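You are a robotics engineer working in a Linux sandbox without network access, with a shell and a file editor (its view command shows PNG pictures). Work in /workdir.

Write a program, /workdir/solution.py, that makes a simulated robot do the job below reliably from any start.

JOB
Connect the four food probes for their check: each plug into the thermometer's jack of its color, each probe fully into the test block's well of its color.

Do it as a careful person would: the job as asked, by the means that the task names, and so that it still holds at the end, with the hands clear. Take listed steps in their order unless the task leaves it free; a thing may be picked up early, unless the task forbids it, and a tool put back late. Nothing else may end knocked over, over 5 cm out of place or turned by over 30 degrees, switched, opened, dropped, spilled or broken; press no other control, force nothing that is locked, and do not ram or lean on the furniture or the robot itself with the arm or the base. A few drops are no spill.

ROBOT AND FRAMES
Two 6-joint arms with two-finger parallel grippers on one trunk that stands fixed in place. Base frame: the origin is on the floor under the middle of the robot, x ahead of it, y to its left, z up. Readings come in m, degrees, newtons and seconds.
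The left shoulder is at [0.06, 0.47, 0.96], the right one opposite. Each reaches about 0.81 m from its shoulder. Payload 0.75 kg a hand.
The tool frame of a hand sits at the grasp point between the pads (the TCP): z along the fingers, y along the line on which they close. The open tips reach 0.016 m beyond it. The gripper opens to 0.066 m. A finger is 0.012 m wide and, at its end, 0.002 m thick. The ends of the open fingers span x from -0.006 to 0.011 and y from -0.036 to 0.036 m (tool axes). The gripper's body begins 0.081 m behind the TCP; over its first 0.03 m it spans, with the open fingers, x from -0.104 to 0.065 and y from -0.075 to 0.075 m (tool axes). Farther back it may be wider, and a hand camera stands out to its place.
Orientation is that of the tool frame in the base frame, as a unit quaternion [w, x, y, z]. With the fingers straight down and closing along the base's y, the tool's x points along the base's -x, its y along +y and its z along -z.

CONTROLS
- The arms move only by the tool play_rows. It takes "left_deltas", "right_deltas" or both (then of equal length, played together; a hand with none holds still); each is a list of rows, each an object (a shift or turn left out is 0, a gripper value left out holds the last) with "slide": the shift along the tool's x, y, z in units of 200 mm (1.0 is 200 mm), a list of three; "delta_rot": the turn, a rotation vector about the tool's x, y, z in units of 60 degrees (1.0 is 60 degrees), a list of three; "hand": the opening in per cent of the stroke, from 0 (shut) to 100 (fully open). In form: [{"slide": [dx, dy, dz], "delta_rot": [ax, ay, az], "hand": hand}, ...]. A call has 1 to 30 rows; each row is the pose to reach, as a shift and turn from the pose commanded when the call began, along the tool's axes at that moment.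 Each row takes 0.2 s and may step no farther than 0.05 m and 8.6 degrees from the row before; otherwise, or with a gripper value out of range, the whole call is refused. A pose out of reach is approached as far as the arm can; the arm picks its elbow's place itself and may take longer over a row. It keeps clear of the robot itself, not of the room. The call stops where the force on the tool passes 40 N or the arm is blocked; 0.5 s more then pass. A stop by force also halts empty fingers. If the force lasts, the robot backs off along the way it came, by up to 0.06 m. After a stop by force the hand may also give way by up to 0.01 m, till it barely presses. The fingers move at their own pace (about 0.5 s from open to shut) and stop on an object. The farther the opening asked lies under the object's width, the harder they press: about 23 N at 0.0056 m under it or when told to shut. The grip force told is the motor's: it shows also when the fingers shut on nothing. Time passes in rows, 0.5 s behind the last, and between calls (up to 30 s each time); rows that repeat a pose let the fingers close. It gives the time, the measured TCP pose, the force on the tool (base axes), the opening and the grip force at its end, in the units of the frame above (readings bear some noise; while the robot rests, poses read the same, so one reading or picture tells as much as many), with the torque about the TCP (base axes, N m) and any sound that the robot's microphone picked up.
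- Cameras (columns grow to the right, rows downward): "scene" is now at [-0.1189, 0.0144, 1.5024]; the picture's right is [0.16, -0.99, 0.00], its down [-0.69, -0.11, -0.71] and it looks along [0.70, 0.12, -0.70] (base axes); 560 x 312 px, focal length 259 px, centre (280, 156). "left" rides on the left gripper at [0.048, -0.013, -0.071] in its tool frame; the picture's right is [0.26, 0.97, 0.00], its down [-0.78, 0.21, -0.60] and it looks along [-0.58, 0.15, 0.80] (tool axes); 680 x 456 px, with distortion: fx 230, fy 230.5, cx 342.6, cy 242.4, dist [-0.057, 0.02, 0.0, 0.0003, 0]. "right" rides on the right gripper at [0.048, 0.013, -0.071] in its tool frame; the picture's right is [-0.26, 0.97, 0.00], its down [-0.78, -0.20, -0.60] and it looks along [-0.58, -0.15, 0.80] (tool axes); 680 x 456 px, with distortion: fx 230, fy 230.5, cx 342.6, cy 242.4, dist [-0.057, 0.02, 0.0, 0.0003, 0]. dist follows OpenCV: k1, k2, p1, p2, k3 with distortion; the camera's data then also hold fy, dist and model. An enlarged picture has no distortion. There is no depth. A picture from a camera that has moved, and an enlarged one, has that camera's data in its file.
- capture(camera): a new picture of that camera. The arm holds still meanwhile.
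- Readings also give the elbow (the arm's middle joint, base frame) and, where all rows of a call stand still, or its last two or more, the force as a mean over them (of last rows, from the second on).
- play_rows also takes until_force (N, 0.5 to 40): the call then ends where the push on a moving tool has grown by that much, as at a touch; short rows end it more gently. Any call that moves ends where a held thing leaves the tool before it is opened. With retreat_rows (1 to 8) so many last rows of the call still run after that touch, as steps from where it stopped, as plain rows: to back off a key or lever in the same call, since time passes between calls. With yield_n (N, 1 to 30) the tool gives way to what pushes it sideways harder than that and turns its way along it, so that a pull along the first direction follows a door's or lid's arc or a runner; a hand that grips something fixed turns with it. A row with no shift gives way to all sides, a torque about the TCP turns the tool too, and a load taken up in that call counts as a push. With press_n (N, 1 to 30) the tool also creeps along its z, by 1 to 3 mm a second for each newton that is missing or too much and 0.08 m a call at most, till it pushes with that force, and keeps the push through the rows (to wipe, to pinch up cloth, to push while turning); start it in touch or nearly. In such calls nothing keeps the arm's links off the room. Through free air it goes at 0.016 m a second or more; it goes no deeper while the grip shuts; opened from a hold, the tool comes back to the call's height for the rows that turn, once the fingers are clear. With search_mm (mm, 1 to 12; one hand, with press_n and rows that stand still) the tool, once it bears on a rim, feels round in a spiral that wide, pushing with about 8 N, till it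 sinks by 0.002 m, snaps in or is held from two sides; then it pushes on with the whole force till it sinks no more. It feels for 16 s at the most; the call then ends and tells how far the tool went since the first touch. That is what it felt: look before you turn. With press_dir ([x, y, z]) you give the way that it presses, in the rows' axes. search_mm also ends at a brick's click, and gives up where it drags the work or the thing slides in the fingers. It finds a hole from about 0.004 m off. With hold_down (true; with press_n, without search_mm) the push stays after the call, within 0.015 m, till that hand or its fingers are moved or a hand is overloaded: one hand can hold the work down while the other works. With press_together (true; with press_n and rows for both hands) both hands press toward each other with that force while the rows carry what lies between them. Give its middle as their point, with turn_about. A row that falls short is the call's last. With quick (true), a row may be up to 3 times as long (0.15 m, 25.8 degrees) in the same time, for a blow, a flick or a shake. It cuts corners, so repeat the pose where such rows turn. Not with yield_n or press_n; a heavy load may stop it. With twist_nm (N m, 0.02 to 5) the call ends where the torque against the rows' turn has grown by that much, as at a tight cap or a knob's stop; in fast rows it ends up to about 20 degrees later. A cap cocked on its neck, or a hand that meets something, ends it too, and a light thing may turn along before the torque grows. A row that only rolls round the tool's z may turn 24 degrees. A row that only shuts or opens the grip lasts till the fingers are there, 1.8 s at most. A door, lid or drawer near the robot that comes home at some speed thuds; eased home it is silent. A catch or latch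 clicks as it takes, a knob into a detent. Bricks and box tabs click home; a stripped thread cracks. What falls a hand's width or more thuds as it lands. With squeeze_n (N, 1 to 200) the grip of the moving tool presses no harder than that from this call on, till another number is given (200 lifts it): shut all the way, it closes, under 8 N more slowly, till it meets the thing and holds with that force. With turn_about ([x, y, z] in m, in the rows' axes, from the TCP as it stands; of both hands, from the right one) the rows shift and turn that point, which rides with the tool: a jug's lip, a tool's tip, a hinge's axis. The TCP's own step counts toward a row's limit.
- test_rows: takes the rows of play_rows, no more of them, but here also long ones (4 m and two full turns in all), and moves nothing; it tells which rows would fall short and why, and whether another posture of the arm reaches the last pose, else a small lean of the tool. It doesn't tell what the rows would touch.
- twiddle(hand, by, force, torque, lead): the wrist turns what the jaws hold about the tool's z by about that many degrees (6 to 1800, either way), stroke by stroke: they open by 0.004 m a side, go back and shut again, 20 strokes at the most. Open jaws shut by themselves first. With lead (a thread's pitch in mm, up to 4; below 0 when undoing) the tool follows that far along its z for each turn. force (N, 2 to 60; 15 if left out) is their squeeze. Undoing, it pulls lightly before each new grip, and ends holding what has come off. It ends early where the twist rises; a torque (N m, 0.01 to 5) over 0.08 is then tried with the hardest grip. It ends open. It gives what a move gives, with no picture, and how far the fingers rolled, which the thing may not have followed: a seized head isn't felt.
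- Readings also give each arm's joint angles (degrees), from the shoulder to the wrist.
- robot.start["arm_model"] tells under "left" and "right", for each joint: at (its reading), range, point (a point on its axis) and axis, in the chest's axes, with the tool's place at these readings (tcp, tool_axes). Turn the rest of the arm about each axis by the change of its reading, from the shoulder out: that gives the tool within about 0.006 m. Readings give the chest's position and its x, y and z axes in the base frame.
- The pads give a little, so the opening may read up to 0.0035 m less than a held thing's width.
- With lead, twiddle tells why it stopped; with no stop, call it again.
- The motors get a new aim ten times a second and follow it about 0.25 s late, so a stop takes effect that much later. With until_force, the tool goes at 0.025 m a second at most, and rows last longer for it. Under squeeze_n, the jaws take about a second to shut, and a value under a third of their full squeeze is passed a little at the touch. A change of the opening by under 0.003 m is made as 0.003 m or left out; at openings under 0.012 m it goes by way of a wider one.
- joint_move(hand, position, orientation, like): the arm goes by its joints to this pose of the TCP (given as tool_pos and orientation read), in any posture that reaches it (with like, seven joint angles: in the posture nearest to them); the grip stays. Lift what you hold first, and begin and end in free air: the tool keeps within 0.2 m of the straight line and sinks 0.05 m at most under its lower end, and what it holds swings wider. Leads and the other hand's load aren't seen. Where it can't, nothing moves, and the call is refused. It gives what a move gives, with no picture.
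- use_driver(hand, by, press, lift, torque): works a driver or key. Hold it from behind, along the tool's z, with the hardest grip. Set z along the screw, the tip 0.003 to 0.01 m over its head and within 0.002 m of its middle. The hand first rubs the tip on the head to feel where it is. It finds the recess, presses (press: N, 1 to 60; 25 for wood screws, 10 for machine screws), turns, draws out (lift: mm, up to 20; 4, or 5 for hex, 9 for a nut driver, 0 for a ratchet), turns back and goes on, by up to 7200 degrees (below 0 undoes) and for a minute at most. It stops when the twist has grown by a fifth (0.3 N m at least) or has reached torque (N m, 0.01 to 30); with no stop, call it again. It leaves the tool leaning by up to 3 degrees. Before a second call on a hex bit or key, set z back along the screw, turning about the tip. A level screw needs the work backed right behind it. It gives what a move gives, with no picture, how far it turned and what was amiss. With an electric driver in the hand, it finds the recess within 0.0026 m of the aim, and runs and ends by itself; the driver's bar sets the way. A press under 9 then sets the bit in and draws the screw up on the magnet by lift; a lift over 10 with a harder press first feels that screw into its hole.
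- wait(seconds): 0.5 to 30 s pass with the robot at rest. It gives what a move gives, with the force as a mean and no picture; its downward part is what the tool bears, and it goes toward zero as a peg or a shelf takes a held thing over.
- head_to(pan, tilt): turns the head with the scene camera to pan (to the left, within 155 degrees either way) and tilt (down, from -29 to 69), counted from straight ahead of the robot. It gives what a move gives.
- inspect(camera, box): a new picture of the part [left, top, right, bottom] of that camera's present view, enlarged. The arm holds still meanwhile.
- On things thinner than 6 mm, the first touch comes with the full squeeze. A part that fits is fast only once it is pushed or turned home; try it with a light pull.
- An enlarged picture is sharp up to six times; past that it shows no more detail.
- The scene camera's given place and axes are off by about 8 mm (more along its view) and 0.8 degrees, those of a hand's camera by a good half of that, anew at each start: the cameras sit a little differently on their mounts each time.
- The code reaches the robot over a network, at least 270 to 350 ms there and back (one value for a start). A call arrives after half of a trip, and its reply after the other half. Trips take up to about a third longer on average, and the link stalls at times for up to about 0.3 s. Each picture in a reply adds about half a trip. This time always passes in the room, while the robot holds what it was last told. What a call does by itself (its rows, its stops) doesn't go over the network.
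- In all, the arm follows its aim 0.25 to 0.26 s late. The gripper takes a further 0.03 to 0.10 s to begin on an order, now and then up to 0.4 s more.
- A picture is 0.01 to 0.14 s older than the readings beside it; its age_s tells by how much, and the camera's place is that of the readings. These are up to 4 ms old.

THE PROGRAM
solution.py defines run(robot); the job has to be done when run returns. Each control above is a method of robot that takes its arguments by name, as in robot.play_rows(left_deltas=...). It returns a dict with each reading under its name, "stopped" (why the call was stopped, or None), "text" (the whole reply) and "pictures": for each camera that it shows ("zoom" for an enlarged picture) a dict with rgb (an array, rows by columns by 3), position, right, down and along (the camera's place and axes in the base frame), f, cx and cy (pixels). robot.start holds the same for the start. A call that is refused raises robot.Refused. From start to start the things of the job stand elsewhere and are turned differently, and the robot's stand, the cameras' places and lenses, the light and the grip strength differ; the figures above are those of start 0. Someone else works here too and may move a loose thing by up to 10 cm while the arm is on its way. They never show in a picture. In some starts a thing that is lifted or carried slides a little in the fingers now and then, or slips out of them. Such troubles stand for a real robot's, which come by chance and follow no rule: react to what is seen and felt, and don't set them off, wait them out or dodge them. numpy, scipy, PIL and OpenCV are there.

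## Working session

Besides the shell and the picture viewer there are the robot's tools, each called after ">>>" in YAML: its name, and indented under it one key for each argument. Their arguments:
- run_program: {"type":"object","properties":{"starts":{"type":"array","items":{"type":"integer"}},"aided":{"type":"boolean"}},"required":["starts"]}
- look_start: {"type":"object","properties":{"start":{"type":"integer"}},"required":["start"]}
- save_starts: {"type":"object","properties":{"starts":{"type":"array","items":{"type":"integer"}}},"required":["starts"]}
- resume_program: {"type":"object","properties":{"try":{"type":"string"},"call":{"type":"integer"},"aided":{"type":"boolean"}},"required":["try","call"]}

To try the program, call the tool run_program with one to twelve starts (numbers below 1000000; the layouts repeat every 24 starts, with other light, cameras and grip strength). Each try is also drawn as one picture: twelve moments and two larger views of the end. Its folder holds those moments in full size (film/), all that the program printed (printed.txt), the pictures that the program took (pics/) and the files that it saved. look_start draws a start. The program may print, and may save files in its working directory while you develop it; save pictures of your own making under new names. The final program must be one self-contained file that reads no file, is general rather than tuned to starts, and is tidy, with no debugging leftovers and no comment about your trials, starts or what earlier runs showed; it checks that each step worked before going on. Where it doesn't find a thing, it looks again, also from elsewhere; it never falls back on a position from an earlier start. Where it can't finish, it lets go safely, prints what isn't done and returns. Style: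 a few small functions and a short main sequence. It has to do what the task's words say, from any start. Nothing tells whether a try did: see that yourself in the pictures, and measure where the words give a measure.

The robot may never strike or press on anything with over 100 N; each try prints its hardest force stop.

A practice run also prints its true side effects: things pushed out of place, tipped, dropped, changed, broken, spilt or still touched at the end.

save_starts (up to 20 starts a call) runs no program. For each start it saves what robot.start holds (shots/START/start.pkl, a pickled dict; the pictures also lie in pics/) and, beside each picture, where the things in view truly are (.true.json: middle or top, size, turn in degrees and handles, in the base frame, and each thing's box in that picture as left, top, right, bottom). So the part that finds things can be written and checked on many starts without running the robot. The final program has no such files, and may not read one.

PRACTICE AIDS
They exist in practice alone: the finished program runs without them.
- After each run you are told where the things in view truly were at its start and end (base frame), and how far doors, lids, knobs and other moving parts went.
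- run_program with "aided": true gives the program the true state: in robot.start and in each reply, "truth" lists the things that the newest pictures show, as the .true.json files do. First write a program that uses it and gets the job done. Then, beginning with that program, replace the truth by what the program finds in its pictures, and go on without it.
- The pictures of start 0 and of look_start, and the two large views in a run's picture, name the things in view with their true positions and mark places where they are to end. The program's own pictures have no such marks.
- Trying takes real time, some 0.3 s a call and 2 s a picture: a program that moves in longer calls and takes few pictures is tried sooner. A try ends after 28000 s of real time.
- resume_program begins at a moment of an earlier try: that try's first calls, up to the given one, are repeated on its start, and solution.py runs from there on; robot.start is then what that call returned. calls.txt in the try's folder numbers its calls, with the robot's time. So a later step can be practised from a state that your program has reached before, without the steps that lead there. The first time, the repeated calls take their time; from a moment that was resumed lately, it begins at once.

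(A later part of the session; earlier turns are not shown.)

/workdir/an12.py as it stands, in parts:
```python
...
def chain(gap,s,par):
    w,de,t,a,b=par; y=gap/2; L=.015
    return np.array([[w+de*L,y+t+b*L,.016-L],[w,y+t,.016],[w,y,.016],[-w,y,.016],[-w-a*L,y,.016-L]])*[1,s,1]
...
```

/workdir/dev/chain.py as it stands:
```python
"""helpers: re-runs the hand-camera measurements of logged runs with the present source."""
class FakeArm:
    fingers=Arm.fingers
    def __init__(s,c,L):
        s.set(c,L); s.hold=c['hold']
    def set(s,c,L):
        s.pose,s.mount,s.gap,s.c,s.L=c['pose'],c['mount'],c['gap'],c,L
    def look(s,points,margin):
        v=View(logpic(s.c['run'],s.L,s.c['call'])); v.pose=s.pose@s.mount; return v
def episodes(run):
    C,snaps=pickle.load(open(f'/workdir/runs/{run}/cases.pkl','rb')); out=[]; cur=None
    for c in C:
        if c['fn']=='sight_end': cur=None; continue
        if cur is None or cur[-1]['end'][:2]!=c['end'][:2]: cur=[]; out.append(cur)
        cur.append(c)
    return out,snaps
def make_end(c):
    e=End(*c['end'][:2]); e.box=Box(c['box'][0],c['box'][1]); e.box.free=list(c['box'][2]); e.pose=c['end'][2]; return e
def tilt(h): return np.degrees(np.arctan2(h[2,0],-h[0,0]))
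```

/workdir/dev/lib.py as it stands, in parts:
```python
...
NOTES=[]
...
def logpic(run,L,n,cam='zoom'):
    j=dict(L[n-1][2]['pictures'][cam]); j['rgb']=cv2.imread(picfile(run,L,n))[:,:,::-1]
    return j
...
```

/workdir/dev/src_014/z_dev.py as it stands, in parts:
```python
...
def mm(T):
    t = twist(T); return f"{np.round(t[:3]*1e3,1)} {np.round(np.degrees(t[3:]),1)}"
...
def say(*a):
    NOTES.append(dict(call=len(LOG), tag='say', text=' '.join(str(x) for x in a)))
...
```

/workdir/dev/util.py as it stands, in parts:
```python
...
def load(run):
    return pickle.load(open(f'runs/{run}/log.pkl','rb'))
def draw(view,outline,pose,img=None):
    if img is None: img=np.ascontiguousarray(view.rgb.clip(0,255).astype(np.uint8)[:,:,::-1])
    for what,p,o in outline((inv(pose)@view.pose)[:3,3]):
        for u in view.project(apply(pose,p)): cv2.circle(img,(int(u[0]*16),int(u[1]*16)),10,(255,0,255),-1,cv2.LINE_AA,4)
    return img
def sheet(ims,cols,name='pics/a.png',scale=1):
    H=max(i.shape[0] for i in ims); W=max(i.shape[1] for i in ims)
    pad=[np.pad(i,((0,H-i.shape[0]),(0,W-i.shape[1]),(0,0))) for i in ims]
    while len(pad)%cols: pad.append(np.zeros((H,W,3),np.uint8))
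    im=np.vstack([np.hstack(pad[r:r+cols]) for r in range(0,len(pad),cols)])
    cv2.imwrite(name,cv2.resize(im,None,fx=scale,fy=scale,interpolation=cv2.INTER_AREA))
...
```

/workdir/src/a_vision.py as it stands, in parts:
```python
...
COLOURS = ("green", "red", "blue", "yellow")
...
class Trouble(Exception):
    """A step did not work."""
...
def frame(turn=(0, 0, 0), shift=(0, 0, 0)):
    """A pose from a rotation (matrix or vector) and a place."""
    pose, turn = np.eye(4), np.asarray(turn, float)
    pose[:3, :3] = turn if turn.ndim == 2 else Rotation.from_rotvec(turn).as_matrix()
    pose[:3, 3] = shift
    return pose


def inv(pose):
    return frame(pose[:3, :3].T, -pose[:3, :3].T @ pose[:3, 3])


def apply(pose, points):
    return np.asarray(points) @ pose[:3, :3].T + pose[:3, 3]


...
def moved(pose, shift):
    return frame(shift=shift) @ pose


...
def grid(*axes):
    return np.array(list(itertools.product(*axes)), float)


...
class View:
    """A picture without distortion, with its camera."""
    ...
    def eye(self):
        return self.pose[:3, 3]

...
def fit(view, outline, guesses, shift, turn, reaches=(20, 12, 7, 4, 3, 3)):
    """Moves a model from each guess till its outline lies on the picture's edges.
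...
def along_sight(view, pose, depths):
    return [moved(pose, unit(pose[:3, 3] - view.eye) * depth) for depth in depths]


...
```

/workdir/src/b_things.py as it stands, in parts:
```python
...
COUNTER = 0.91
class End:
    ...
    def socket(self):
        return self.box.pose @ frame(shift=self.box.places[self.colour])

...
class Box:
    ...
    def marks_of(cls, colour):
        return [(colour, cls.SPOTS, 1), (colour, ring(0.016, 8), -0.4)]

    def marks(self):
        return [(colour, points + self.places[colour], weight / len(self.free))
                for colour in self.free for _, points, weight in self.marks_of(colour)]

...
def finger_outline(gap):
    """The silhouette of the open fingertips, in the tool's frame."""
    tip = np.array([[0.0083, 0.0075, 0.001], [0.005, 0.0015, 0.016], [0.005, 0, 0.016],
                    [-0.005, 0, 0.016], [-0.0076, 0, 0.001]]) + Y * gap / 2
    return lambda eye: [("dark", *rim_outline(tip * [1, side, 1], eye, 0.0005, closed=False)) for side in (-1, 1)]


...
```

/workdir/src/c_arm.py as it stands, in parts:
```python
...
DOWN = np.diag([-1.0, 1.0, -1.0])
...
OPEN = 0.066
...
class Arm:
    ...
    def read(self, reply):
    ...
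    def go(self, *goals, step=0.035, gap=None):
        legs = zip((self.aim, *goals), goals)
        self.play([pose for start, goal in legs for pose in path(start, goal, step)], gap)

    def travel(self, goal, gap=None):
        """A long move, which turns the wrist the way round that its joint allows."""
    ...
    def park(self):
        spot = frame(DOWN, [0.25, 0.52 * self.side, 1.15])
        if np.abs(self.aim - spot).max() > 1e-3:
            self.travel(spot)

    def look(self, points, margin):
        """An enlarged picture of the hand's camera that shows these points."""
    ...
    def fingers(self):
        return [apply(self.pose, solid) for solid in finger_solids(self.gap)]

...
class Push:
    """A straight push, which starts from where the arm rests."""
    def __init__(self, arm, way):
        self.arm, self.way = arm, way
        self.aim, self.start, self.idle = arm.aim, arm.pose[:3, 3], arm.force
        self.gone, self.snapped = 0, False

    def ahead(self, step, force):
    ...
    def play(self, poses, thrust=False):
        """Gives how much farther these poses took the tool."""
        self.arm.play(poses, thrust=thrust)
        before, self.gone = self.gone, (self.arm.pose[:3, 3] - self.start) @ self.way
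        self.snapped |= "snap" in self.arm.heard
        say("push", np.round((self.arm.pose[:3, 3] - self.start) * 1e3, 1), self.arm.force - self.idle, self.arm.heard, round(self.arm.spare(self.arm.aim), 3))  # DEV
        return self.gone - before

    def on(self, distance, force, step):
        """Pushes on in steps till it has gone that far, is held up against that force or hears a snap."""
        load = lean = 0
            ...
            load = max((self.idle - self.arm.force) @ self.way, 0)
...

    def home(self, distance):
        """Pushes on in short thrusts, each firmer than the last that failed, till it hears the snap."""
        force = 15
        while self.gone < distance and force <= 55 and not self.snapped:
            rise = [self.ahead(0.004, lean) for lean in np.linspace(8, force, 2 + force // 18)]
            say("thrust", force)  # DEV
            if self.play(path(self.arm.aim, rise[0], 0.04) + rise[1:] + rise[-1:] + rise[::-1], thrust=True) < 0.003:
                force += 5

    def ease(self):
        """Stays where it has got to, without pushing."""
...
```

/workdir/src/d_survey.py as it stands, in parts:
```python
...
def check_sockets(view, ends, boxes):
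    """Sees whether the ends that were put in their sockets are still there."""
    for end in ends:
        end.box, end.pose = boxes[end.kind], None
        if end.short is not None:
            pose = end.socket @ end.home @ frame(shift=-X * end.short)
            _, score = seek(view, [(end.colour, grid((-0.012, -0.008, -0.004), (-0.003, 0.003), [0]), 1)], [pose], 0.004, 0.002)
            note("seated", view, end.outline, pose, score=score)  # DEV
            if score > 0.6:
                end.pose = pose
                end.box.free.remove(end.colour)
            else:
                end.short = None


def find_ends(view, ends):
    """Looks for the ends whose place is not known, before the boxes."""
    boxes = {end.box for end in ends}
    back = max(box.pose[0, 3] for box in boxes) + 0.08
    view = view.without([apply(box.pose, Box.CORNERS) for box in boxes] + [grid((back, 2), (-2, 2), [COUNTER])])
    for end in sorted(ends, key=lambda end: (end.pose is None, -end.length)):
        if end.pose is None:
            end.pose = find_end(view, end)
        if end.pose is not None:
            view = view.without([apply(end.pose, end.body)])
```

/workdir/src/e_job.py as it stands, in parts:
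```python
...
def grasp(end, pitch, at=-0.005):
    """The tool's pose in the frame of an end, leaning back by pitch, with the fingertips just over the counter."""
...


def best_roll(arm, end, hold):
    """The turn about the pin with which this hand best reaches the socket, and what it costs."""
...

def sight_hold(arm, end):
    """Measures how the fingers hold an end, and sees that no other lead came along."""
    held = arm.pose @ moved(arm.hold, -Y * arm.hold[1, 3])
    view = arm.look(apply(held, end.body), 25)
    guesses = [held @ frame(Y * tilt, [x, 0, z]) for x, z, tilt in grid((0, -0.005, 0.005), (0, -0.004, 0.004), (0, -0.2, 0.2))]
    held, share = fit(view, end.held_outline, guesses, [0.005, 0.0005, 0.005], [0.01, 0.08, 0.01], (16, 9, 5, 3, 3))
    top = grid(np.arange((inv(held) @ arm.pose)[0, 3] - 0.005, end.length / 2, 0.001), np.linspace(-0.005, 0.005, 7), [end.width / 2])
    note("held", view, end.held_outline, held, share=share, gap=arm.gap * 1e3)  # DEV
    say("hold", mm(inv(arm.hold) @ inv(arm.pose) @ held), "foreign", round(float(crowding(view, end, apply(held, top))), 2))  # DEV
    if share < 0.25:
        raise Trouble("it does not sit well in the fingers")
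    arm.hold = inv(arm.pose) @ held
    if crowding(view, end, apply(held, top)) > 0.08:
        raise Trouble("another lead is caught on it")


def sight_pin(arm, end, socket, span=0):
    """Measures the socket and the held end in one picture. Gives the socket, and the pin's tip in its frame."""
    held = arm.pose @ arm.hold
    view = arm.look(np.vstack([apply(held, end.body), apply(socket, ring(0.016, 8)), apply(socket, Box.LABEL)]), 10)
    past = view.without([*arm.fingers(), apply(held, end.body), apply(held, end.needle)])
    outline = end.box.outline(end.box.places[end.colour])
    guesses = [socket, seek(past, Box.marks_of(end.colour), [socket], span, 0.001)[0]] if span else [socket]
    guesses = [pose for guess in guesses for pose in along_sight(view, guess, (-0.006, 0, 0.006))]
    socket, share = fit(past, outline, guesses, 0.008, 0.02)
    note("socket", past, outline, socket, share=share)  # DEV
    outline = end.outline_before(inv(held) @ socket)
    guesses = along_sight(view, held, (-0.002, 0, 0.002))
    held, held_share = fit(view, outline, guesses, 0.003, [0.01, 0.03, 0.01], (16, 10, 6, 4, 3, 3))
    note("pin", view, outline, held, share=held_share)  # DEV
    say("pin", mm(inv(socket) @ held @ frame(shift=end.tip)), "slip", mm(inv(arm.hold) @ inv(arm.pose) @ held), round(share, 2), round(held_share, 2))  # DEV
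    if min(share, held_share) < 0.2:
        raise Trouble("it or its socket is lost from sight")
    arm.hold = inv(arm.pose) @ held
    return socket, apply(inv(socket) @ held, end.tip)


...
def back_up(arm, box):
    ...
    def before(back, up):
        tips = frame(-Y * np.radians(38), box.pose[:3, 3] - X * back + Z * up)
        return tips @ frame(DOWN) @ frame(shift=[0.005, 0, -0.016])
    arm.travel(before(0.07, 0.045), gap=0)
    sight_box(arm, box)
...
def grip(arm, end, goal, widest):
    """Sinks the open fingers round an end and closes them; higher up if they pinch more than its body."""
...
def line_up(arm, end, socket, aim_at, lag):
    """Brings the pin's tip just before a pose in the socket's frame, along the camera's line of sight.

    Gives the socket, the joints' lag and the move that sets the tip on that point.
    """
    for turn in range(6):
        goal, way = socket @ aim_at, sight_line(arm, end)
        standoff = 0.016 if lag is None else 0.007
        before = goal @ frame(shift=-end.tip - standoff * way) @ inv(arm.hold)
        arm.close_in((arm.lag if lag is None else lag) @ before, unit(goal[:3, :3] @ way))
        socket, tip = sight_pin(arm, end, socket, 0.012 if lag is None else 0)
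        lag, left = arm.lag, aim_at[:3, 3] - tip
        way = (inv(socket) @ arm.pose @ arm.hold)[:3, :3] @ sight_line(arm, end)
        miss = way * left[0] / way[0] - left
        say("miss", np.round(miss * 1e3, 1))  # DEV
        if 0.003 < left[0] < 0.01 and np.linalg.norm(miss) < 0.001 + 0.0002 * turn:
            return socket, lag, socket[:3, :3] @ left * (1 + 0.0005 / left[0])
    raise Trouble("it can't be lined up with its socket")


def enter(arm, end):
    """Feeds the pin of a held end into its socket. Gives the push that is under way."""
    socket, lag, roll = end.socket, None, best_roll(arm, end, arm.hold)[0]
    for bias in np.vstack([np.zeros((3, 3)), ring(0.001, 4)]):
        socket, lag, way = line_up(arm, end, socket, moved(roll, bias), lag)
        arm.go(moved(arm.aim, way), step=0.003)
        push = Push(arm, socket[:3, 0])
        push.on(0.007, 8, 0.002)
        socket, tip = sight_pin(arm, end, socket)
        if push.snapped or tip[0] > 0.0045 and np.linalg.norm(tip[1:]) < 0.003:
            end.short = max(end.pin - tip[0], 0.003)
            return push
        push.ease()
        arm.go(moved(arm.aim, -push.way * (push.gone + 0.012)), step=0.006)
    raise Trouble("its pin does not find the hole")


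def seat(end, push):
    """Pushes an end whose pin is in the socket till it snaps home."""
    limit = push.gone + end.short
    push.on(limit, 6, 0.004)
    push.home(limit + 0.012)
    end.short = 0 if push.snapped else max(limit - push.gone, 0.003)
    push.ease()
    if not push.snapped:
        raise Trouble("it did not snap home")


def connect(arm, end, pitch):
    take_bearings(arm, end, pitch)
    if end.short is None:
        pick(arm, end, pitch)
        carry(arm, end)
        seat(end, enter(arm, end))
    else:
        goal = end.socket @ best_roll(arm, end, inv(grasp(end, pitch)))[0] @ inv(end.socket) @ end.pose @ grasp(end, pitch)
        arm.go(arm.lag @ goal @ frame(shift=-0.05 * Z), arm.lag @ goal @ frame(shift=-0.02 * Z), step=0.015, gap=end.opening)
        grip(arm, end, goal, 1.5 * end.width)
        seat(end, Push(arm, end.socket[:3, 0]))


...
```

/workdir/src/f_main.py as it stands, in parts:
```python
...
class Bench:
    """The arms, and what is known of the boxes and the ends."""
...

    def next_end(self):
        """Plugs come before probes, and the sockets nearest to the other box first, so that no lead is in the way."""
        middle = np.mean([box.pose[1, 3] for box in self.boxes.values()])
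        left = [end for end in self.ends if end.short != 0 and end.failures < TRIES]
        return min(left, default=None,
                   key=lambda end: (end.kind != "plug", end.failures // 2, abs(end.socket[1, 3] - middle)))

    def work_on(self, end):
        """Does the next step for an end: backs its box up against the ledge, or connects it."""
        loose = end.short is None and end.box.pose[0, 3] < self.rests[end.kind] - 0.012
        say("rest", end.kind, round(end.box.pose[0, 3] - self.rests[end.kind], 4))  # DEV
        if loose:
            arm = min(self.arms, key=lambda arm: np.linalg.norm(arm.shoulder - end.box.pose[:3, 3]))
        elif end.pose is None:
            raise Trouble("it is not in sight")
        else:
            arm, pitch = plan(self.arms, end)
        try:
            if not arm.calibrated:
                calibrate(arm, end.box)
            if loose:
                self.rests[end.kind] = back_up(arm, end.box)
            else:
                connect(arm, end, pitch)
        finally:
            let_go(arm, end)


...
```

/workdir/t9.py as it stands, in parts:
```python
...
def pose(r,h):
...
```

View /workdir/pics/a.png

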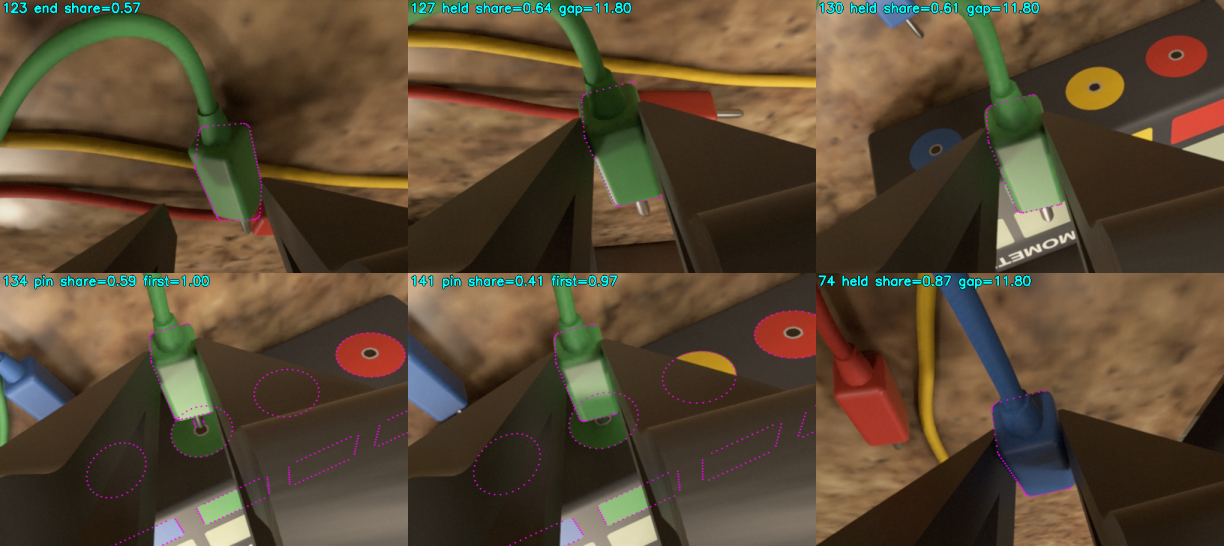

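```bash
cd /workdir && cp -r src src020 && python3 - <<'EOF'
import re
p='src/e_job.py'; s=open(p).read()
s=s.replace("guesses, [0.005, 0.0005, 0.005], [0.01, 0.08, 0.01], (16, 9, 5, 3, 3))","guesses, [0.005, YS, 0.005], [0.01, 0.08, 0.01], (16, 9, 5, 3, 3))")
s=s.replace("""    guesses = along_sight(view, held, (-0.002, 0, 0.002))
    held, held_share = fit(view, outline, guesses, 0.003, [0.01, 0.03, 0.01], (16, 10, 6, 4, 3, 3))""","""    guesses = [held @ frame(shift=[x, 0, -x]) for x in (0, -0.0015, 0.0015)]
    held, held_share = fit(view, outline, guesses, [0.003, YS, 0.003], [0.01, 0.03, 0.01], (16, 10, 6, 4, 3, 3))""")
open(p,'w').write(s)
EOF
cat > t17.py <<'EOF'
exec(open('dev/lib.py').read()); exec(open('dev/chain.py').read())
YS=float(sys.argv[1]); res=[]
for run in sorted(glob.glob('runs/020*')):
    run=run[5:]; E,snaps=episodes(run); L,N,S=load(run); print(run)
    for ep in E:
        f=lambda h:f"({h[0,3]*1e3:.0f} {h[1,3]*1e3:.1f} {h[2,3]*1e3:.0f} {tilt(h):.0f})"
        arm=FakeArm(ep[0],L); out=[]; tips=[]
        for c in ep:
            arm.set(c,L); e=make_end(c); NOTES.clear()
            try:
                if c['fn']=='sight_hold': sight_hold(arm,e); out.append(f(arm.hold)+f"{NOTES[-1]['share']:.1f}")
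                else:
                    so,tip=sight_pin(arm,e,*c['args'])
                    if tip[0]>-0.003: tips.append(np.round(tip*1e3,1)); res.append(tip*1e3)
            except Trouble as t: out.append('!'+str(t)[:12])
        print(ep[0]['call'],ep[0]['side'][0],ep[0]['end'][1][0]+ep[0]['end'][0][:2],*out,f(arm.hold),'tips',np.round(apply(inv(arm.hold),Z*.016)*1e3)[::2],*tips)
R=np.array(res); R=R[R[:,0]>4]; print(R.mean(0),R.std(0))
EOF
(python3 t17.py 0.00003 > o1.txt &  python3 t17.py 0.0001 > o2.txt; wait); sed 's/  */ /g' o1.txt; tail -1 o2.txt
```

```text
020_start51
48 l bpl (-4 -0.0 12 16)0.7 (-5 -0.0 12 13)0.6 (-5 0.0 13 9) tips [-5. -4.] [ 6.8 -0.1 -1.1]
89 l gpl (-5 -0.0 12 15)0.8 (-5 0.0 12 15)0.6 (-5 0.0 12 16) tips [-3. -6.] [ 0.7 -1. -0.3] [ 7.2 -0.2 -0.6]
139 l ypl (-4 -0.0 12 14)0.8 (-4 -0.0 12 14)0.6 (-4 0.0 12 14) tips [-3. -5.] [ 6.4 -0.2 -0.5]
178 l rpl (-5 0.0 13 15)0.7 (-5 0.0 12 16)0.6 (-5 0.0 12 17) tips [-3. -5.] [ 6.7 -0.2 -0.5]
252 r gpr (-6 -0.0 15 15)0.8 (-6 -0.0 15 15)0.8 (-6 -0.0 15 15) tips [-6. -3.] [ 8.4 0.2 -0.9]
294 r rpr (-8 -0.0 12 15)0.9 (-8 0.0 11 16)0.8 (-8 -0.0 12 16) tips [-6. -6.] [ 7.2 0.2 -1.2]
336 r bpr !another lead (3 0.1 7 16) tips [ 6. -7.]
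358 r bpr !another lead (6 0.0 7 18) tips [ 8. -6.]
381 r ypr (-8 -0.0 13 15)0.8 (-7 -0.0 12 15)0.9 (-7 -0.0 12 16) tips [-6. -6.] [ 7.4 0.2 -1. ]
423 r bpr (-19 -0.0 16 14)0.9 (-19 0.0 18 19)0.9 (-19 -0.0 18 21) tips [-18. -5.] [ 8.2 0.2 -0.4]
020_start52
57 l bpl (-4 0.0 16 37)0.7 (-4 -0.0 15 38)0.6 (-4 -0.0 15 37) tips [-2. -3.] [-1.4 -2.3 3.5]
104 r bpl (3 0.1 9 16)0.6 (3 -0.0 9 16)0.8 (3 -0.0 10 15) tips [ 4. -5.] [ 7.3 0. -0.8]
142 r gpl (-5 -0.0 14 29)0.8 (-4 0.0 14 30)0.7 (-4 -0.0 14 30) tips [-3. -4.] [ 7.7 0.3 -0.3]
182 r ypl (-6 -0.0 13 19)0.8 (-6 -0.0 13 20)0.7 (-5 -0.0 13 20) tips [-4. -5.] [0.2 2.5 0.6] [ 7.3 0.4 -0.3]
235 l rpl (-4 0.0 13 16)0.7 (-4 0.0 12 17)0.6 (-4 0.0 12 17) tips [-3. -5.] [ 6.4 -0.2 -0.9]
312 r gpr (12 0.0 8 9)0.9 (12 -0.0 9 9)0.8 (12 0.0 8 10) tips [14. -5.] [ 9.5 0.7 -0.2]
353 r rpr (-3 -0.0 11 10)0.8 (-3 -0.0 10 11)0.8 (-3 -0.0 11 10) tips [-2. -6.] [ 9.5 0.3 -0.5]
400 r bpr (1 0.1 9 11)0.9 (1 -0.0 10 11)0.9 (1 -0.0 10 11) tips [ 2. -6.] [ 9. 0.3 -0.7]
444 r ypr (-3 -0.0 11 9)0.9 (-3 -0.0 11 9)0.8 (-3 -0.0 11 9) tips [-2. -5.] [ 1.4 0.3 -1.3] [ 8.8 0.5 -0.3]
020_start61
44 r bpl (-1 -0.0 13 26)0.8 (-1 0.0 12 28)0.6 (-1 0.0 12 26) tips [ 1. -4.] [ 6.8 0.4 -0.3]
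86 l gpl (-3 0.0 14 24)0.8 (-3 0.0 14 24)0.6 (-3 0.0 14 24) tips [-2. -3.]
126 r gpl (-0 -0.0 13 12)0.8 (0 -0.0 12 14)0.7 (0 -0.0 12 13) tips [ 1. -4.] [ 0.7 1.4 -1.3] [-0. 3.9 -1.3] [ 7.2 0. -1.3]
183 r ypl (-4 0.0 13 23)0.8 (-3 -0.0 13 21)0.7 (-3 -0.0 13 19) tips [-2. -4.] [-0.8 3.7 -0.5] [ 5.4 0.3 -0.1]
239 l rpl (-5 0.0 12 13)0.8 (-5 0.0 12 13)0.7 (-5 0.0 12 10) tips [-5. -5.] [ 7.4 -0.2 -0.6]
308 r gpr (-6 -0.0 13 15)0.9 (-6 -0.0 12 16)0.8 (-6 -0.0 13 15) tips [-5. -5.] [ 8.9 0.7 -0.6]
353 r rpr (-6 0.0 12 15)0.9 (-6 -0.0 12 16)0.8 (-6 -0.0 12 16) tips [-5. -6.] [ 8.7 0.3 -0.9]
394 r bpr (-5 -0.0 11 15)0.9 (-5 -0.0 11 15)0.9 (-5 -0.0 12 14) tips [-4. -5.] [ 9.1 0.5 -0.6]
439 r ypr (-6 -0.0 13 15)0.8 (-6 -0.0 13 16)0.9 (-6 -0.0 13 15) tips [-5. -5.] [ 7.9 0.4 -0.5]
020_start64
74 r bpl (-2 -0.0 13 38)0.8 (-2 0.0 13 39)0.5 !it or its so (-1 0.0 13 39) tips [ 1. -3.]
104 l gpl (-4 0.0 10 2)0.7 (-4 0.0 10 2) tips [-4. -6.]
127 r gpl (-9 -0.0 25 20)0.7 (-8 0.0 22 23)0.6 (-7 0.0 21 25) tips [-9. 2.] [2.3 0.9 0.4]
169 l ypl (-4 -0.0 13 20)0.8 (-4 0.0 13 20)0.8 (-4 0.0 13 19) tips [-3. -4.] [ 6.1 -0.3 -0.1]
207 l rpl (-4 0.0 11 11)0.8 (-4 0.0 12 11)0.7 (-4 0.0 11 12) tips [-3. -6.] [ 7.4 -0.4 -0.6]
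245 r bpl (1 -0.0 9 24)0.8 (1 0.0 10 16)0.5 (0 0.0 10 16) tips [ 2. -5.] [7. 0.6 1.8]
020_start67
51 l bpl (-5 0.0 14 30)0.7 (-5 -0.0 13 32)0.6 (-5 -0.0 14 30) tips [-4. -5.] [ 5.4 -0.5 -0.3]
95 r gpl (2 -0.0 15 31)0.8 (2 0.0 13 27)0.6 (2 -0.0 16 31) tips [2. 1.] [2.4 0.8 0.1]
137 r ypl (0 -0.0 14 20)0.7 (0 -0.0 13 20)0.7 (0 -0.0 14 19) tips [ 1. -2.] [ 4.3 0.4 -0.4]
178 r rpl (-0 -0.0 11 20)0.8 (-0 -0.0 10 21)0.5 (-0 -0.0 11 20) tips [ 2. -5.] [ 5.4 0.5 -0.3]
242 r gpr (-1 -0.0 10 14)0.8 (-1 -0.0 10 15)0.9 (-1 -0.0 10 14) tips [ 0. -6.] [ 7.6 0.3 -1.4]
282 r rpr (-2 0.0 10 15)0.9 (-2 -0.0 10 15)0.8 (-2 -0.0 11 14) tips [-1. -6.] [ 6.4 0.1 -1.3]
326 r bpr (0 0.1 9 16)0.8 (-1 -0.0 10 14)0.9 (-0 -0.0 10 15) tips [ 1. -6.] [ 6.9 -0.3 -2. ]
367 r ypr (-2 0.0 10 15)0.8 (-3 -0.0 11 14)0.9 (-3 -0.0 11 11) tips [-2. -6.] [ 9.5 0. -1.3]
[ 7.3842 0.1588 -0.619 ] [1.2586 0.3128 0.6066]
[ 7.6274  0.1608 -0.6461] [1.1871 0.3057 0.403 ]
```

```bash
cd /workdir && cat > t18.py <<'EOF'
exec(open('dev/lib.py').read()); exec(open('dev/chain.py').read())
ims=[]
for run in sorted(glob.glob('runs/020*')):
    run=run[5:]; L,N,S=load(run); C,_=pickle.load(open(f'runs/{run}/cases.pkl','rb')); out={}
    for i,c in enumerate(C):
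        if c['fn']=='sight_end':
            v=View(logpic(run,L,c['call'])); v.pose=c['mount']; o=finger_outline(c['gap'])
            p,sh=fit(v,o,[np.eye(4)],0.001,0.001,(8,5,4,3,3))
            if sh>.55: out.setdefault(c['side'],[]).append(np.r_[p[:3,3]*1e3,sh,c['gap']*1e3])
            if len(ims)<6 and i%9==1: ims.append(draw(v,o,p))
    for k,a in out.items(): print(run,k,len(a),np.round(np.median(a,0),2),np.round(np.std(a,0),2), 'mount',np.round([c for c in C if c['side']==k][0]['mount'][:3,3]*1e3,1))
sheet(ims,3,scale=.6)
EOF
python3 t18.py
```

```text
020_start51 left 8 [ 0.04 -0.04 -0.05  0.76 24.3 ] [0.08 0.05 0.24 0.1  0.26] mount [ 53.3 -12.5 -77.3]
020_start51 right 12 [ 0.11 -0.12 -0.03  0.86 25.8 ] [0.08 0.05 0.2  0.04 0.18] mount [ 45.5  14.6 -78.8]
020_start52 left 3 [-0.21 -0.01  0.2   0.9  24.5 ] [0.06 0.01 0.16 0.04 0.24] mount [ 38.9  -8.8 -67. ]
020_start52 right 16 [ 0.17  0.05 -0.18  0.85 25.15] [0.12 0.11 0.29 0.13 0.7 ] mount [ 48.1  16.6 -72. ]
020_start61 right 14 [-0.08 -0.07  0.26  0.86 25.2 ] [0.11 0.04 0.28 0.06 0.74] mount [ 41.5  10.1 -74.4]
020_start61 left 4 [ 0.09 -0.15 -0.01  0.78 24.25] [0.1  0.14 0.23 0.06 0.15] mount [ 41.5 -14.7 -65.7]
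020_start64 right 3 [ 0.1  -0.09 -0.01  0.92 23.6 ] [0.05 0.04 0.18 0.12 0.28] mount [ 44.8  11.5 -75.1]
020_start64 left 5 [ 0.15 -0.01 -0.12  0.83 24.2 ] [0.06 0.05 0.19 0.08 0.33] mount [ 42.8 -10.6 -77.4]
020_start67 left 2 [ 0.14  0.17 -0.12  0.86 24.1 ] [0.01 0.08 0.21 0.02 0.  ] mount [ 40.5 -11.6 -67.6]
020_start67 right 13 [ 0.75  0.07 -0.59  0.76 24.8 ] [0.08 0.15 0.32 0.06 0.64] mount [ 52.    7.1 -74.5]
```

View /workdir/pics/a.png

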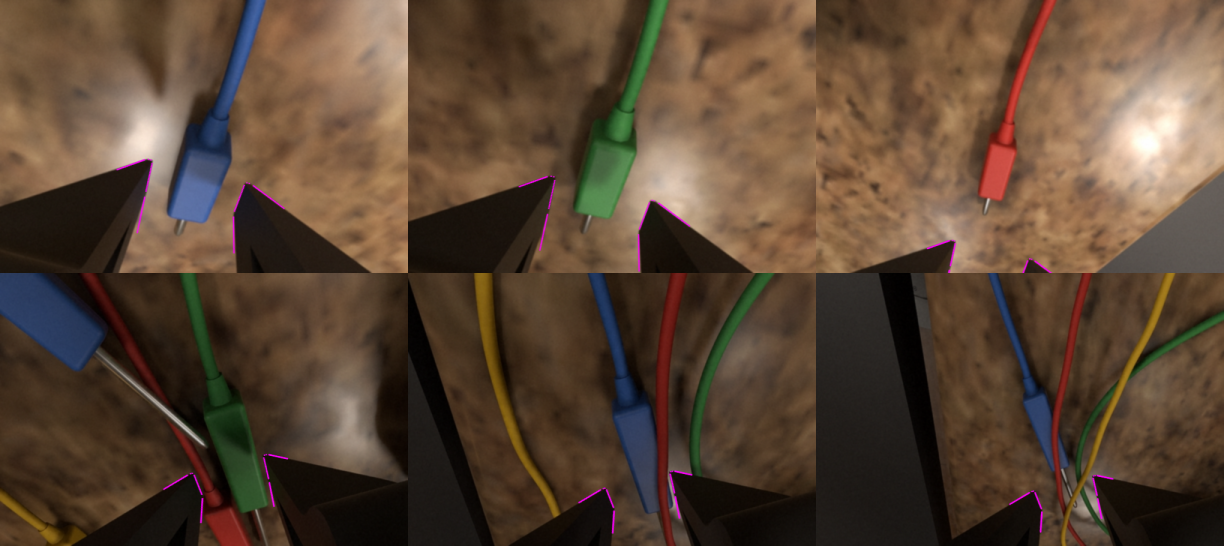

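```bash
cd /workdir && python3 - <<'EOF'
p='src/e_job.py'; s=open(p).read()
s=s.replace("    held = arm.pose @ moved(arm.hold, -Y * arm.hold[1, 3])\n","    held = centred(arm)\n")
s=s.replace('''Gives the socket, and the pin's tip in its frame."""
    held = arm.pose @ arm.hold
''','''Gives the socket, and the pin's tip in its frame."""
    held = centred(arm)
''')
s=s.replace('''def sight_hold(arm, end):''','''def centred(arm):
    """The pose of the held end, set midway between the fingers. Blur shows it a little toward the farther one."""
    return arm.pose @ moved(arm.hold, Y * (Y0 * arm.side - arm.hold[1, 3]))


def sight_hold(arm, end):''')
open(p,'w').write(s)
p='dev/chain.py'; s=open(p).read()
s=s.replace("s.set(c,L); s.hold=c['hold']","s.set(c,L); s.hold=c['hold']; s.side=1 if c['side']=='left' else -1")
open(p,'w').write(s)
EOF
sed -i 's/^YS=float(sys.argv\[1\]);/YS,Y0=map(float,sys.argv[1:3]);/' t17.py
(python3 t17.py 0.00005 0.0003 > o1.txt &  python3 t17.py 0.0001 0.0003 > o2.txt; wait); grep -E "pl |start|^\[" o1.txt | sed 's/  */ /g'; grep -E "^(57|95|127|137|178|245|183) |^\[" o2.txt | sed 's/  */ /g'
```

```text
020_start51
48 l bpl (-5 0.3 13 14)0.7 (-6 0.3 14 8)0.6 (-6 0.3 14 6) tips [-6. -3.] [ 7.8 0. -1. ]
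89 l gpl (-6 0.3 14 12)0.8 (-6 0.3 13 13)0.6 (-6 0.3 13 13) tips [-5. -4.] [ 1.9 -0.9 -0.7] [ 8.5 -0.1 -0.7]
139 l ypl (-5 0.3 14 12)0.9 (-5 0.3 13 11)0.6 (-5 0.3 13 11) tips [-4. -4.] [ 7.5 -0. -0.6]
178 l rpl (-6 0.3 14 14)0.7 (-5 0.3 13 15)0.6 (-5 0.3 13 15) tips [-5. -4.] [ 7.9 -0. -0.7]
020_start52
57 l bpl (-5 0.3 18 35)0.7 (-6 0.3 19 35)0.7 (-5 0.3 16 35) tips [-4. -3.] [ 0. -2.1 3.3]
104 r bpl (3 -0.2 10 15)0.7 (3 -0.3 10 15)0.9 (2 -0.3 10 14) tips [ 4. -5.] [ 8. -0.1 -0.8]
142 r gpl (-5 -0.3 16 28)0.8 (-5 -0.3 15 29)0.7 (-5 -0.3 15 29) tips [-4. -3.] [ 8.7 0. -0.4]
182 r ypl (-6 -0.3 14 19)0.8 (-6 -0.3 14 19)0.7 (-6 -0.3 14 19) tips [-5. -4.] [1.1 2.4 0.4] [ 8.1 0.2 -0.5]
235 l rpl (-5 0.3 14 13)0.7 (-5 0.3 14 14)0.6 (-5 0.3 14 14) tips [-4. -3.] [ 7.5 0. -0.7]
020_start61
44 r bpl (-2 -0.3 14 24)0.9 (-2 -0.3 14 26)0.6 (-2 -0.3 13 25) tips [-1. -3.] [ 7.9 0.3 -0.3]
86 l gpl (-4 0.3 15 23)0.8 (-4 0.3 15 23)0.7 (-4 0.3 15 22) tips [-3. -2.]
126 r gpl (-0 -0.3 14 10)0.8 (-0 -0.3 14 11)0.7 (-0 -0.3 13 10) tips [ 0. -3.] [ 1.5 1.3 -1.3] [ 0.8 3.8 -1.1] [ 7.9 -0.1 -0.9]
183 r ypl (-4 -0.3 15 21)0.8 (-4 -0.3 15 18)0.8 (-4 -0.3 14 18) tips [-3. -3.] [ 0.2 3.5 -0.6] [ 6.3 0.1 -0.2]
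239 l rpl (-6 0.3 13 11)0.8 (-6 0.3 13 12)0.8 (-6 0.3 13 8) tips [-5. -4.] [ 8.2 -0.1 -0.8]
020_start64
74 r bpl (-2 -0.4 15 38)0.9 (-3 -0.3 15 38)0.4 !it or its so (-3 -0.3 15 38) tips [-1. -2.]
104 l gpl (-4 0.3 11 -3)0.8 (-4 0.3 11 -3) tips [-5. -5.]
127 r gpl (-10 -0.3 26 19)0.7 (-8 -0.3 23 22)0.7 (-8 -0.3 23 23) tips [-10. 4.] [ 3.8 0.9 -0.1]
169 l ypl (-5 0.3 14 19)0.8 (-5 0.3 14 18)0.8 (-5 0.3 14 17) tips [-4. -3.] [ 7.2 -0.2 -0.4]
207 l rpl (-5 0.3 13 9)0.8 (-5 0.3 13 8)0.7 (-5 0.3 13 8) tips [-4. -4.] [ 8.3 -0.1 -0.4]
245 r bpl (0 -0.3 10 22)0.8 (0 -0.3 11 19)0.6 (0 -0.3 11 18) tips [ 2. -4.] [ 7.7 0.4 -0.3]
020_start67
51 l bpl (-6 0.3 15 27)0.7 (-6 0.3 16 27)0.6 (-6 0.3 15 28) tips [-5. -3.] [ 6.7 -0.4 -0.5]
95 r gpl (1 -0.3 17 29)0.8 (1 -0.3 16 22)0.6 (0 -0.3 18 25) tips [-0. 2.] [4.9 1. 1.6]
137 r ypl (-1 -0.3 15 18)0.7 (-1 -0.3 15 17)0.8 (-1 -0.3 16 17) tips [-1. -1.] [ 5.8 0.3 -0.7]
178 r rpl (-1 -0.3 12 17)0.8 (-1 -0.3 12 18)0.5 (-1 -0.3 13 17) tips [-0. -4.] [ 7.1 0.5 -0.6]
[ 8.2579 0.2341 -0.3178] [1.2184 0.3319 0.587 ]
178 l rpl (-6 0.3 14 13)0.7 (-5 0.3 13 15)0.6 (-5 0.3 13 15) tips [-5. -4.] [ 7.9 -0. -0.7]
57 l bpl (-5 0.3 18 35)0.7 (-6 0.3 19 34)0.6 (-5 0.3 16 35) tips [-4. -3.] [-0.1 -2.1 3.4]
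183 r ypl (-4 -0.3 15 21)0.8 (-4 -0.3 15 18)0.8 (-4 -0.3 14 18) tips [-3. -3.] [ 0.2 3.6 -0.5] [ 6.3 0.1 -0.2]
127 r gpl (-10 -0.3 26 19)0.7 (-8 -0.3 23 22)0.6 (-8 -0.3 23 22) tips [-10. 4.] [ 4. 0.9 -0.1]
245 r bpl (0 -0.3 10 23)0.8 (0 -0.3 11 19)0.6 (0 -0.3 12 18) tips [ 1. -4.] [ 7.8 0.4 -0.3]
95 r gpl (1 -0.4 18 28)0.8 (1 -0.3 17 21)0.6 (0 -0.3 18 24) tips [-1. 2.] [5.2 1. 1.5]
137 r ypl (-1 -0.3 15 18)0.7 (-1 -0.3 16 17)0.8 (-1 -0.3 16 17) tips [-1. -1.] [ 5.7 0.4 -0.6]
178 r rpl (-1 -0.3 12 17)0.8 (-1 -0.3 12 18)0.5 (-1 -0.3 13 17) tips [-0. -4.] [ 7.2 0.4 -0.6]
[ 8.2874 0.225 -0.3178] [1.1897 0.3275 0.559 ]
```

```bash
cd /workdir && cat > t19.py <<'EOF'
import glob,pickle,re,numpy as np
for run in sorted(glob.glob('runs/020*')+glob.glob('runs/017*')):
    L,N,S=pickle.load(open(run+'/log.pkl','rb')); out=[]; cur=None
    for n in N:
        if n['tag']!='say': continue
        t=n['text']
        if t.startswith('miss'): cur=[]
        if t.startswith('push') and cur is not None:
            v=np.array(re.findall(r'-?\d+\.?\d*',t)[:3],float); cur.append(np.hypot(*v[1:]))
            if 'snap' in t: out.append(f"{max(cur):.1f}"); cur=None
    print(run,*out)
EOF
python3 t19.py
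```

```text
runs/017_start51 1.0 1.5 1.3 1.7
runs/017_start52 3.4 2.2 2.8 3.1 1.6 1.1 14.4
runs/017_start53 1.5 1.1 2.6 1.6 2.2 1.1 1.7 1.7
runs/017_start61 1.2 3.1 2.2 1.5 1.8 0.9 1.7
runs/017_start64 1.2 1.1 0.9 1.6 1.6 0.8 2.2
runs/017_start67 1.4 1.5 1.1 1.3 1.6 0.8
runs/020_start51 1.7 0.8 1.8 0.7 2.8 1.7 1.2 2.4
runs/020_start52 1.2 0.9 1.4 1.9 1.2 1.0 1.1 1.3
runs/020_start61 1.4 0.9 2.3 1.1 2.1 1.5 1.1 2.1
runs/020_start64 1.3 1.4 1.3
runs/020_start67 1.9 1.6 1.1 1.3 1.3 2.0 1.4 1.6
```

```bash
cd /workdir && cat > t19.py <<'EOF'
import glob,pickle,re,sys,numpy as np
for run in sorted(glob.glob('runs/'+sys.argv[1]+'*')):
    L,N,S=pickle.load(open(run+'/log.pkl','rb'))
    f=lambda tags,key='score':np.round(sorted(n[key] for n in N if any(n['tag'].endswith(t) for t in tags) and key in n)[:4],2)
    print(run[5:],'seated',f(['seated']),'loose',f(['plug','probe']),'end',f(['end'],'share'),'box',f(['box'],'share'),'pin',f(['pin'],'share'),'sock',f(['socket'],'share'))
EOF
python3 t19.py 020
```

```text
020_start51 seated [1. 1. 1. 1.] loose [0.7  0.84 0.84 0.88] end [0.47 0.72 0.75 0.76] box [0.98 0.98 0.98 0.99] pin [0.41 0.42 0.45 0.48] sock [0.88 0.91 0.92 0.93]
020_start52 seated [0. 1. 1. 1.] loose [0.87 0.94 0.97 0.97] end [0.71 0.74 0.75 0.79] box [0.97 0.98 0.98 0.99] pin [0.39 0.42 0.43 0.53] sock [0.82 0.83 0.83 0.83]
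020_start61 seated [1. 1. 1. 1.] loose [0.91 0.91 0.91 0.94] end [0.74 0.8  0.81 0.86] box [0.98 0.98 0.99 0.99] pin [0.46 0.47 0.49 0.5 ] sock [0.61 0.67 0.68 0.68]
020_start64 seated [1. 1. 1. 1.] loose [0.74 0.76 0.82 0.82] end [0.57 0.7  0.79 0.85] box [0.83 0.97 0.98 0.99] pin [0.14 0.3  0.41 0.45] sock [0.41 0.41 0.91 0.93]
020_start67 seated [1. 1. 1. 1.] loose [0.87 0.87 0.88 0.89] end [0.79 0.86 0.87 0.87] box [0.94 0.98 0.98 0.98] pin [0.51 0.57 0.58 0.6 ] sock [0.86 0.88 0.89 0.9 ]
```

```bash
cd /workdir && python3 - <<'EOF'
def sub(p,pairs):
    s=open(p).read()
    for a,b in pairs:
        assert s.count(a)==1,(p,a,s.count(a))
        s=s.replace(a,b)
    open(p,'w').write(s)
sub('src/b_things.py',[('''        return [(colour, points + self.places[colour], weight / len(self.free))
                for colour in self.free for _, points, weight in self.marks_of(colour)]''',
'''        return [(colour, points + at, weight / len(COLOURS))
                for colour, at in self.places.items() for _, points, weight in self.marks_of(colour)]''')])
sub('src/d_survey.py',[("if score > 0.6:","if score > 0.5:")])
sub('src/c_arm.py',[('''        self.gone, self.snapped = 0, False
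''','''        self.gone, self.snapped, self.astray = 0, False, False
'''),('''        before, self.gone = self.gone, (self.arm.pose[:3, 3] - self.start) @ self.way
''','''        shift = self.arm.pose[:3, 3] - self.start
        before, self.gone = self.gone, shift @ self.way
        self.astray = np.linalg.norm(shift - self.gone * self.way) > 0.006
'''),("while self.gone < distance and force <= 55 and not self.snapped:","while self.gone < distance and force <= 55 and not (self.snapped or self.astray):")])
sub('src/e_job.py',[("Y0 * arm.side","0.0003 * arm.side"),("[0.005, YS, 0.005]","[0.005, 0.0001, 0.005]"),("[0.003, YS, 0.003]","[0.003, 0.0001, 0.003]"),
('''    if share < 0.25:
        raise Trouble("it does not sit well in the fingers")
    arm.hold = inv(arm.pose) @ held
''','''    if share < 0.25:
        raise Trouble("it does not show in the fingers")
    arm.hold = inv(arm.pose) @ held
    along, _, up = apply(inv(arm.hold), 0.016 * Z)
    say("tips", round(along * 1e3, 1), round(up * 1e3, 1))  # DEV
    if up > 0.003 or abs(along) > end.length / 2 - 0.001:
        raise Trouble("it does not sit well in the fingers")
'''),
('''        tips = frame(-Y * np.radians(38), box.pose[:3, 3] - X * back + Z * up)
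        return tips @ frame(DOWN) @ frame(shift=[0.005, 0, -0.016])
''','''        tips = frame(Z * bearing / 2, box.pose[:3, 3] - X * back + Z * up) @ frame(-Y * np.radians(38))
        return tips @ frame(DOWN) @ frame(shift=[0.005, 0, -0.016])
    bearing = np.arctan2(*(box.pose[:3, 3] - arm.shoulder)[1::-1])
'''),
('''        lag, left = arm.lag, aim_at[:3, 3] - tip
''','''        lag, left = arm.lag if lag is None else (lag + arm.lag) / 2, aim_at[:3, 3] - tip
'''),
("if 0.003 < left[0] < 0.01 and np.linalg.norm(miss) < 0.001 + 0.0002 * turn:","if 0.003 < left[0] < 0.011 and np.linalg.norm(miss) < 0.0011 + 0.0004 * turn:"),
("if push.snapped or tip[0] > 0.0045 and np.linalg.norm(tip[1:]) < 0.003:","if push.snapped or tip[0] > 0.004 and np.linalg.norm(tip[1:]) < 0.0025:"),
('''        arm.go(moved(arm.aim, -push.way * (push.gone + 0.012)), step=0.006)
''','''        arm.go(moved(arm.aim, 0.008 * Z - push.way * (push.gone + 0.014)), step=0.006)
'''),
('''    end.short = 0 if push.snapped else max(limit - push.gone, 0.003)
''','''    end.short = 0 if push.snapped else None if push.astray else max(limit - push.gone, 0.003)
'''),
('''def connect(arm, end, pitch):''','''def take_again(arm, end, pitch):
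    """Takes hold of an end that is only part way in its socket. Gives the push to go on with."""
    tool = grasp(end, pitch)
    goal = end.pose @ best_roll(arm, end, inv(tool))[0] @ tool
    arm.go(*[arm.lag @ goal @ frame(shift=-Z * back) for back in (0.05, 0.02)], step=0.015, gap=end.opening)
    grip(arm, end, goal, 1.5 * end.width)
    return Push(arm, end.socket[:3, 0])


def connect(arm, end, pitch):'''),
('''        goal = end.socket @ best_roll(arm, end, inv(grasp(end, pitch)))[0] @ inv(end.socket) @ end.pose @ grasp(end, pitch)
        arm.go(arm.lag @ goal @ frame(shift=-0.05 * Z), arm.lag @ goal @ frame(shift=-0.02 * Z), step=0.015, gap=end.opening)
        grip(arm, end, goal, 1.5 * end.width)
        seat(end, Push(arm, end.socket[:3, 0]))
''','''        seat(end, take_again(arm, end, pitch))
''')])
sub('src/f_main.py',[('''    def next_end(self):''','''    def search(self, end):
        """Looks down on the counter from each hand, for an end that the head does not see."""
        for arm in self.arms:
            spot = np.array([end.socket[0, 3] - 0.16, 0.15 * arm.side, 1.15])
            arm.travel(frame(-Y * np.radians(10), spot) @ frame(DOWN), gap=OPEN)
            view = arm.look(spot + grid((-0.1, 0.2), (-0.4, 0.4), [COUNTER - spot[2]]), 0)
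            find_ends(view, self.ends)
            arm.park()
            if end.pose is not None:
                return
        raise Trouble("it is not in sight")

    def next_end(self):'''),
('''        elif end.pose is None:
            raise Trouble("it is not in sight")
        else:
''','''        else:
            if end.pose is None:
                self.search(end)
''')])
EOF
# test program: forced search + forced regrip
cat > dev/force1.py <<'EOF'


_survey = Bench.survey
def survey(self):
    _survey(self)
    for end in self.ends:
        if end.short is None and end.colour in ("red", "blue"):
            end.true, end.pose = end.pose, None
Bench.survey = survey
_search = Bench.search
def search(self, end):
    _search(self, end)
    say("searched", end.name, mm(inv(end.true) @ end.pose))
Bench.search = search
_seat = seat
def seat(end, push):
    if not getattr(end, "once", False):
        end.once = True
        limit = push.gone + end.short
        push.on(limit, 6, 0.004)
        end.short = 0 if push.snapped else max(limit - push.gone, 0.003)
        push.ease()
        raise Trouble("forced regrip")
    _seat(end, push)
EOF
./build.sh dev/force1.py
```

```text
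(no output)
```

>>> run_program:
  starts: [64,50]

```text
start 64: the program ran to its end; ended at 1681 s after 1046 calls; force stops 0; side effects: none; picture: runs/021_start64/film.png
truly, at the start (base frame, m): yellow lead middle [0.396, -0.043, 0.913]; yellow plug middle [0.425, 0.203, 0.916], turned -96.0 degrees; yellow probe middle [0.363, -0.316, 0.917], turned -154.0 degrees; blue lead middle [0.4, -0.159, 0.913]; blue plug middle [0.401, 0.089, 0.917], turned -79.0 degrees; blue probe middle [0.38, -0.435, 0.917], turned 168.0 degrees; red lead middle [0.435, -0.155, 0.913]; red plug middle [0.439, 0.095, 0.916], turned -118.0 degrees; red probe middle [0.43, -0.431, 0.917], turned -41.0 degrees; green lead middle [0.478, -0.133, 0.913]; green plug middle [0.489, 0.117, 0.916], turned -65.0 degrees; green probe middle [0.467, -0.409, 0.917], turned -105.0 degrees; test block middle [0.556, -0.321, 0.938], turned -93.0 degrees; bench thermometer middle [0.556, -0.008, 0.938], turned -90.0 degrees
truly, at the end (base frame, m): yellow lead middle [0.401, -0.182, 0.931]; yellow plug middle [0.441, 0.024, 0.94], turned -80.0 degrees; yellow probe middle [0.527, -0.377, 0.94], turned -139.0 degrees; blue lead middle [0.361, -0.202, 0.916]; blue plug middle [0.454, -0.047, 0.94], turned 26.0 degrees; blue probe middle [0.377, -0.452, 0.917], turned -176.0 degrees; red lead middle [0.382, -0.131, 0.921]; red plug middle [0.429, 0.058, 0.939], turned 77.0 degrees; red probe middle [0.528, -0.306, 0.94], turned -133.0 degrees; green lead middle [0.361, -0.097, 0.92]; green plug middle [0.34, 0.088, 0.918], turned -83.0 degrees; green probe middle [0.528, -0.269, 0.94], turned -90.0 degrees; test block middle [0.574, -0.324, 0.938], turned -90.0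 degrees
truly, parts that move: steel roll-top box lid turns from 0 (shut) to 78 (open) degrees: -0 at the start, -0 to -0 on the way, -0 at the end
blue plug: stopped in row 2 (right hand): the arm was blocked (hand on something outside); the commanded pose is now the measured one
blue plug: it or its socket is lost from sight
green plug: the left hand can't reach the socket with this hold
green plug: the fingers missed it
yellow plug: it does not sit well in the fingers
yellow plug: forced regrip
red plug: its pin does not find the hole
red plug: it is not where it was
blue plug: forced regrip
green plug: the fingers missed it
green plug: the fingers missed it
red plug: it can't be lined up with its socket
red plug: it does not sit well in the fingers
green plug: it does not sit well in the fingers
green plug: another lead is caught on it
red plug: the fingers missed it
red plug: it is not where it was
green probe: it is not where it was
green probe: forced regrip
red probe: forced regrip
blue probe: it is not in sight
blue probe: it is not in sight
yellow probe: forced regrip
blue probe: it is not in sight
blue probe: it is not in sight
blue probe: it is not in sight
blue probe: it is not in sight
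Not connected: green plug, red plug, blue probe

start 50: the program ran to its end; ended at 1453 s after 892 calls; force stops 0; side effects: none; picture: runs/021_start50/film.png
truly, at the start (base frame, m): yellow lead middle [0.251, -0.093, 0.913]; yellow plug middle [0.256, 0.157, 0.916], turned -72.0 degrees; yellow probe middle [0.246, -0.369, 0.917], turned -151.0 degrees; blue lead middle [0.295, -0.018, 0.913]; blue plug middle [0.28, 0.232, 0.916], turned -79.0 degrees; blue probe middle [0.311, -0.293, 0.917], turned -152.0 degrees; red lead middle [0.347, -0.071, 0.913]; red plug middle [0.346, 0.179, 0.916], turned -116.0 degrees; red probe middle [0.346, -0.348, 0.917], turned -25.0 degrees; green lead middle [0.328, 0.06, 0.914]; green plug middle [0.291, 0.307, 0.916], turned -62.0 degrees; green probe middle [0.369, -0.213, 0.917], turned -62.0 degrees; bench thermometer middle [0.446, 0.056, 0.938], turned -96.0 degrees; test block middle [0.448, -0.237, 0.938], turned -91.0 degrees; measuring jug middle [0.625, -0.06, 0.982], turned 20.0 degrees; pomegranate middle [0.6, -0.195, 0.954], turned -90.0 degrees
truly, at the end (base frame, m): yellow lead middle [0.319, -0.108, 0.922]; yellow plug middle [0.424, 0.067, 0.94], turned 62.0 degrees; yellow probe middle [0.428, -0.293, 0.94], turned -136.0 degrees; blue lead middle [0.296, -0.147, 0.931]; blue plug middle [0.423, -0.005, 0.94], turned 88.0 degrees; blue probe middle [0.428, -0.257, 0.94], turned -169.0 degrees; red lead middle [0.35, -0.071, 0.913]; red plug middle [0.35, 0.179, 0.916], turned 77.0 degrees; red probe middle [0.364, -0.345, 0.917], turned -163.0 degrees; green lead middle [0.29, -0.071, 0.924]; green plug middle [0.424, 0.031, 0.94], turned -31.0 degrees; green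 probe middle [0.428, -0.185, 0.94], turned 102.0 degrees
blue plug: forced regrip
green plug: forced regrip
yellow plug: forced regrip
red plug: the fingers did not get it alone
red plug: the fingers did not get it alone
red plug: the fingers did not get it alone
red plug: the fingers did not get it alone
red plug: the fingers did not get it alone
red plug: the fingers did not get it alone
green probe: forced regrip
green probe: it did not snap home
red probe: something lies in the fingers' way
red probe: something lies in the fingers' way
blue probe: forced regrip
yellow probe: forced regrip
red probe: it is not where it was
red probe: it is not where it was
red probe: it is not where it was
red probe: it is not where it was
Not connected: red plug, red probe
```

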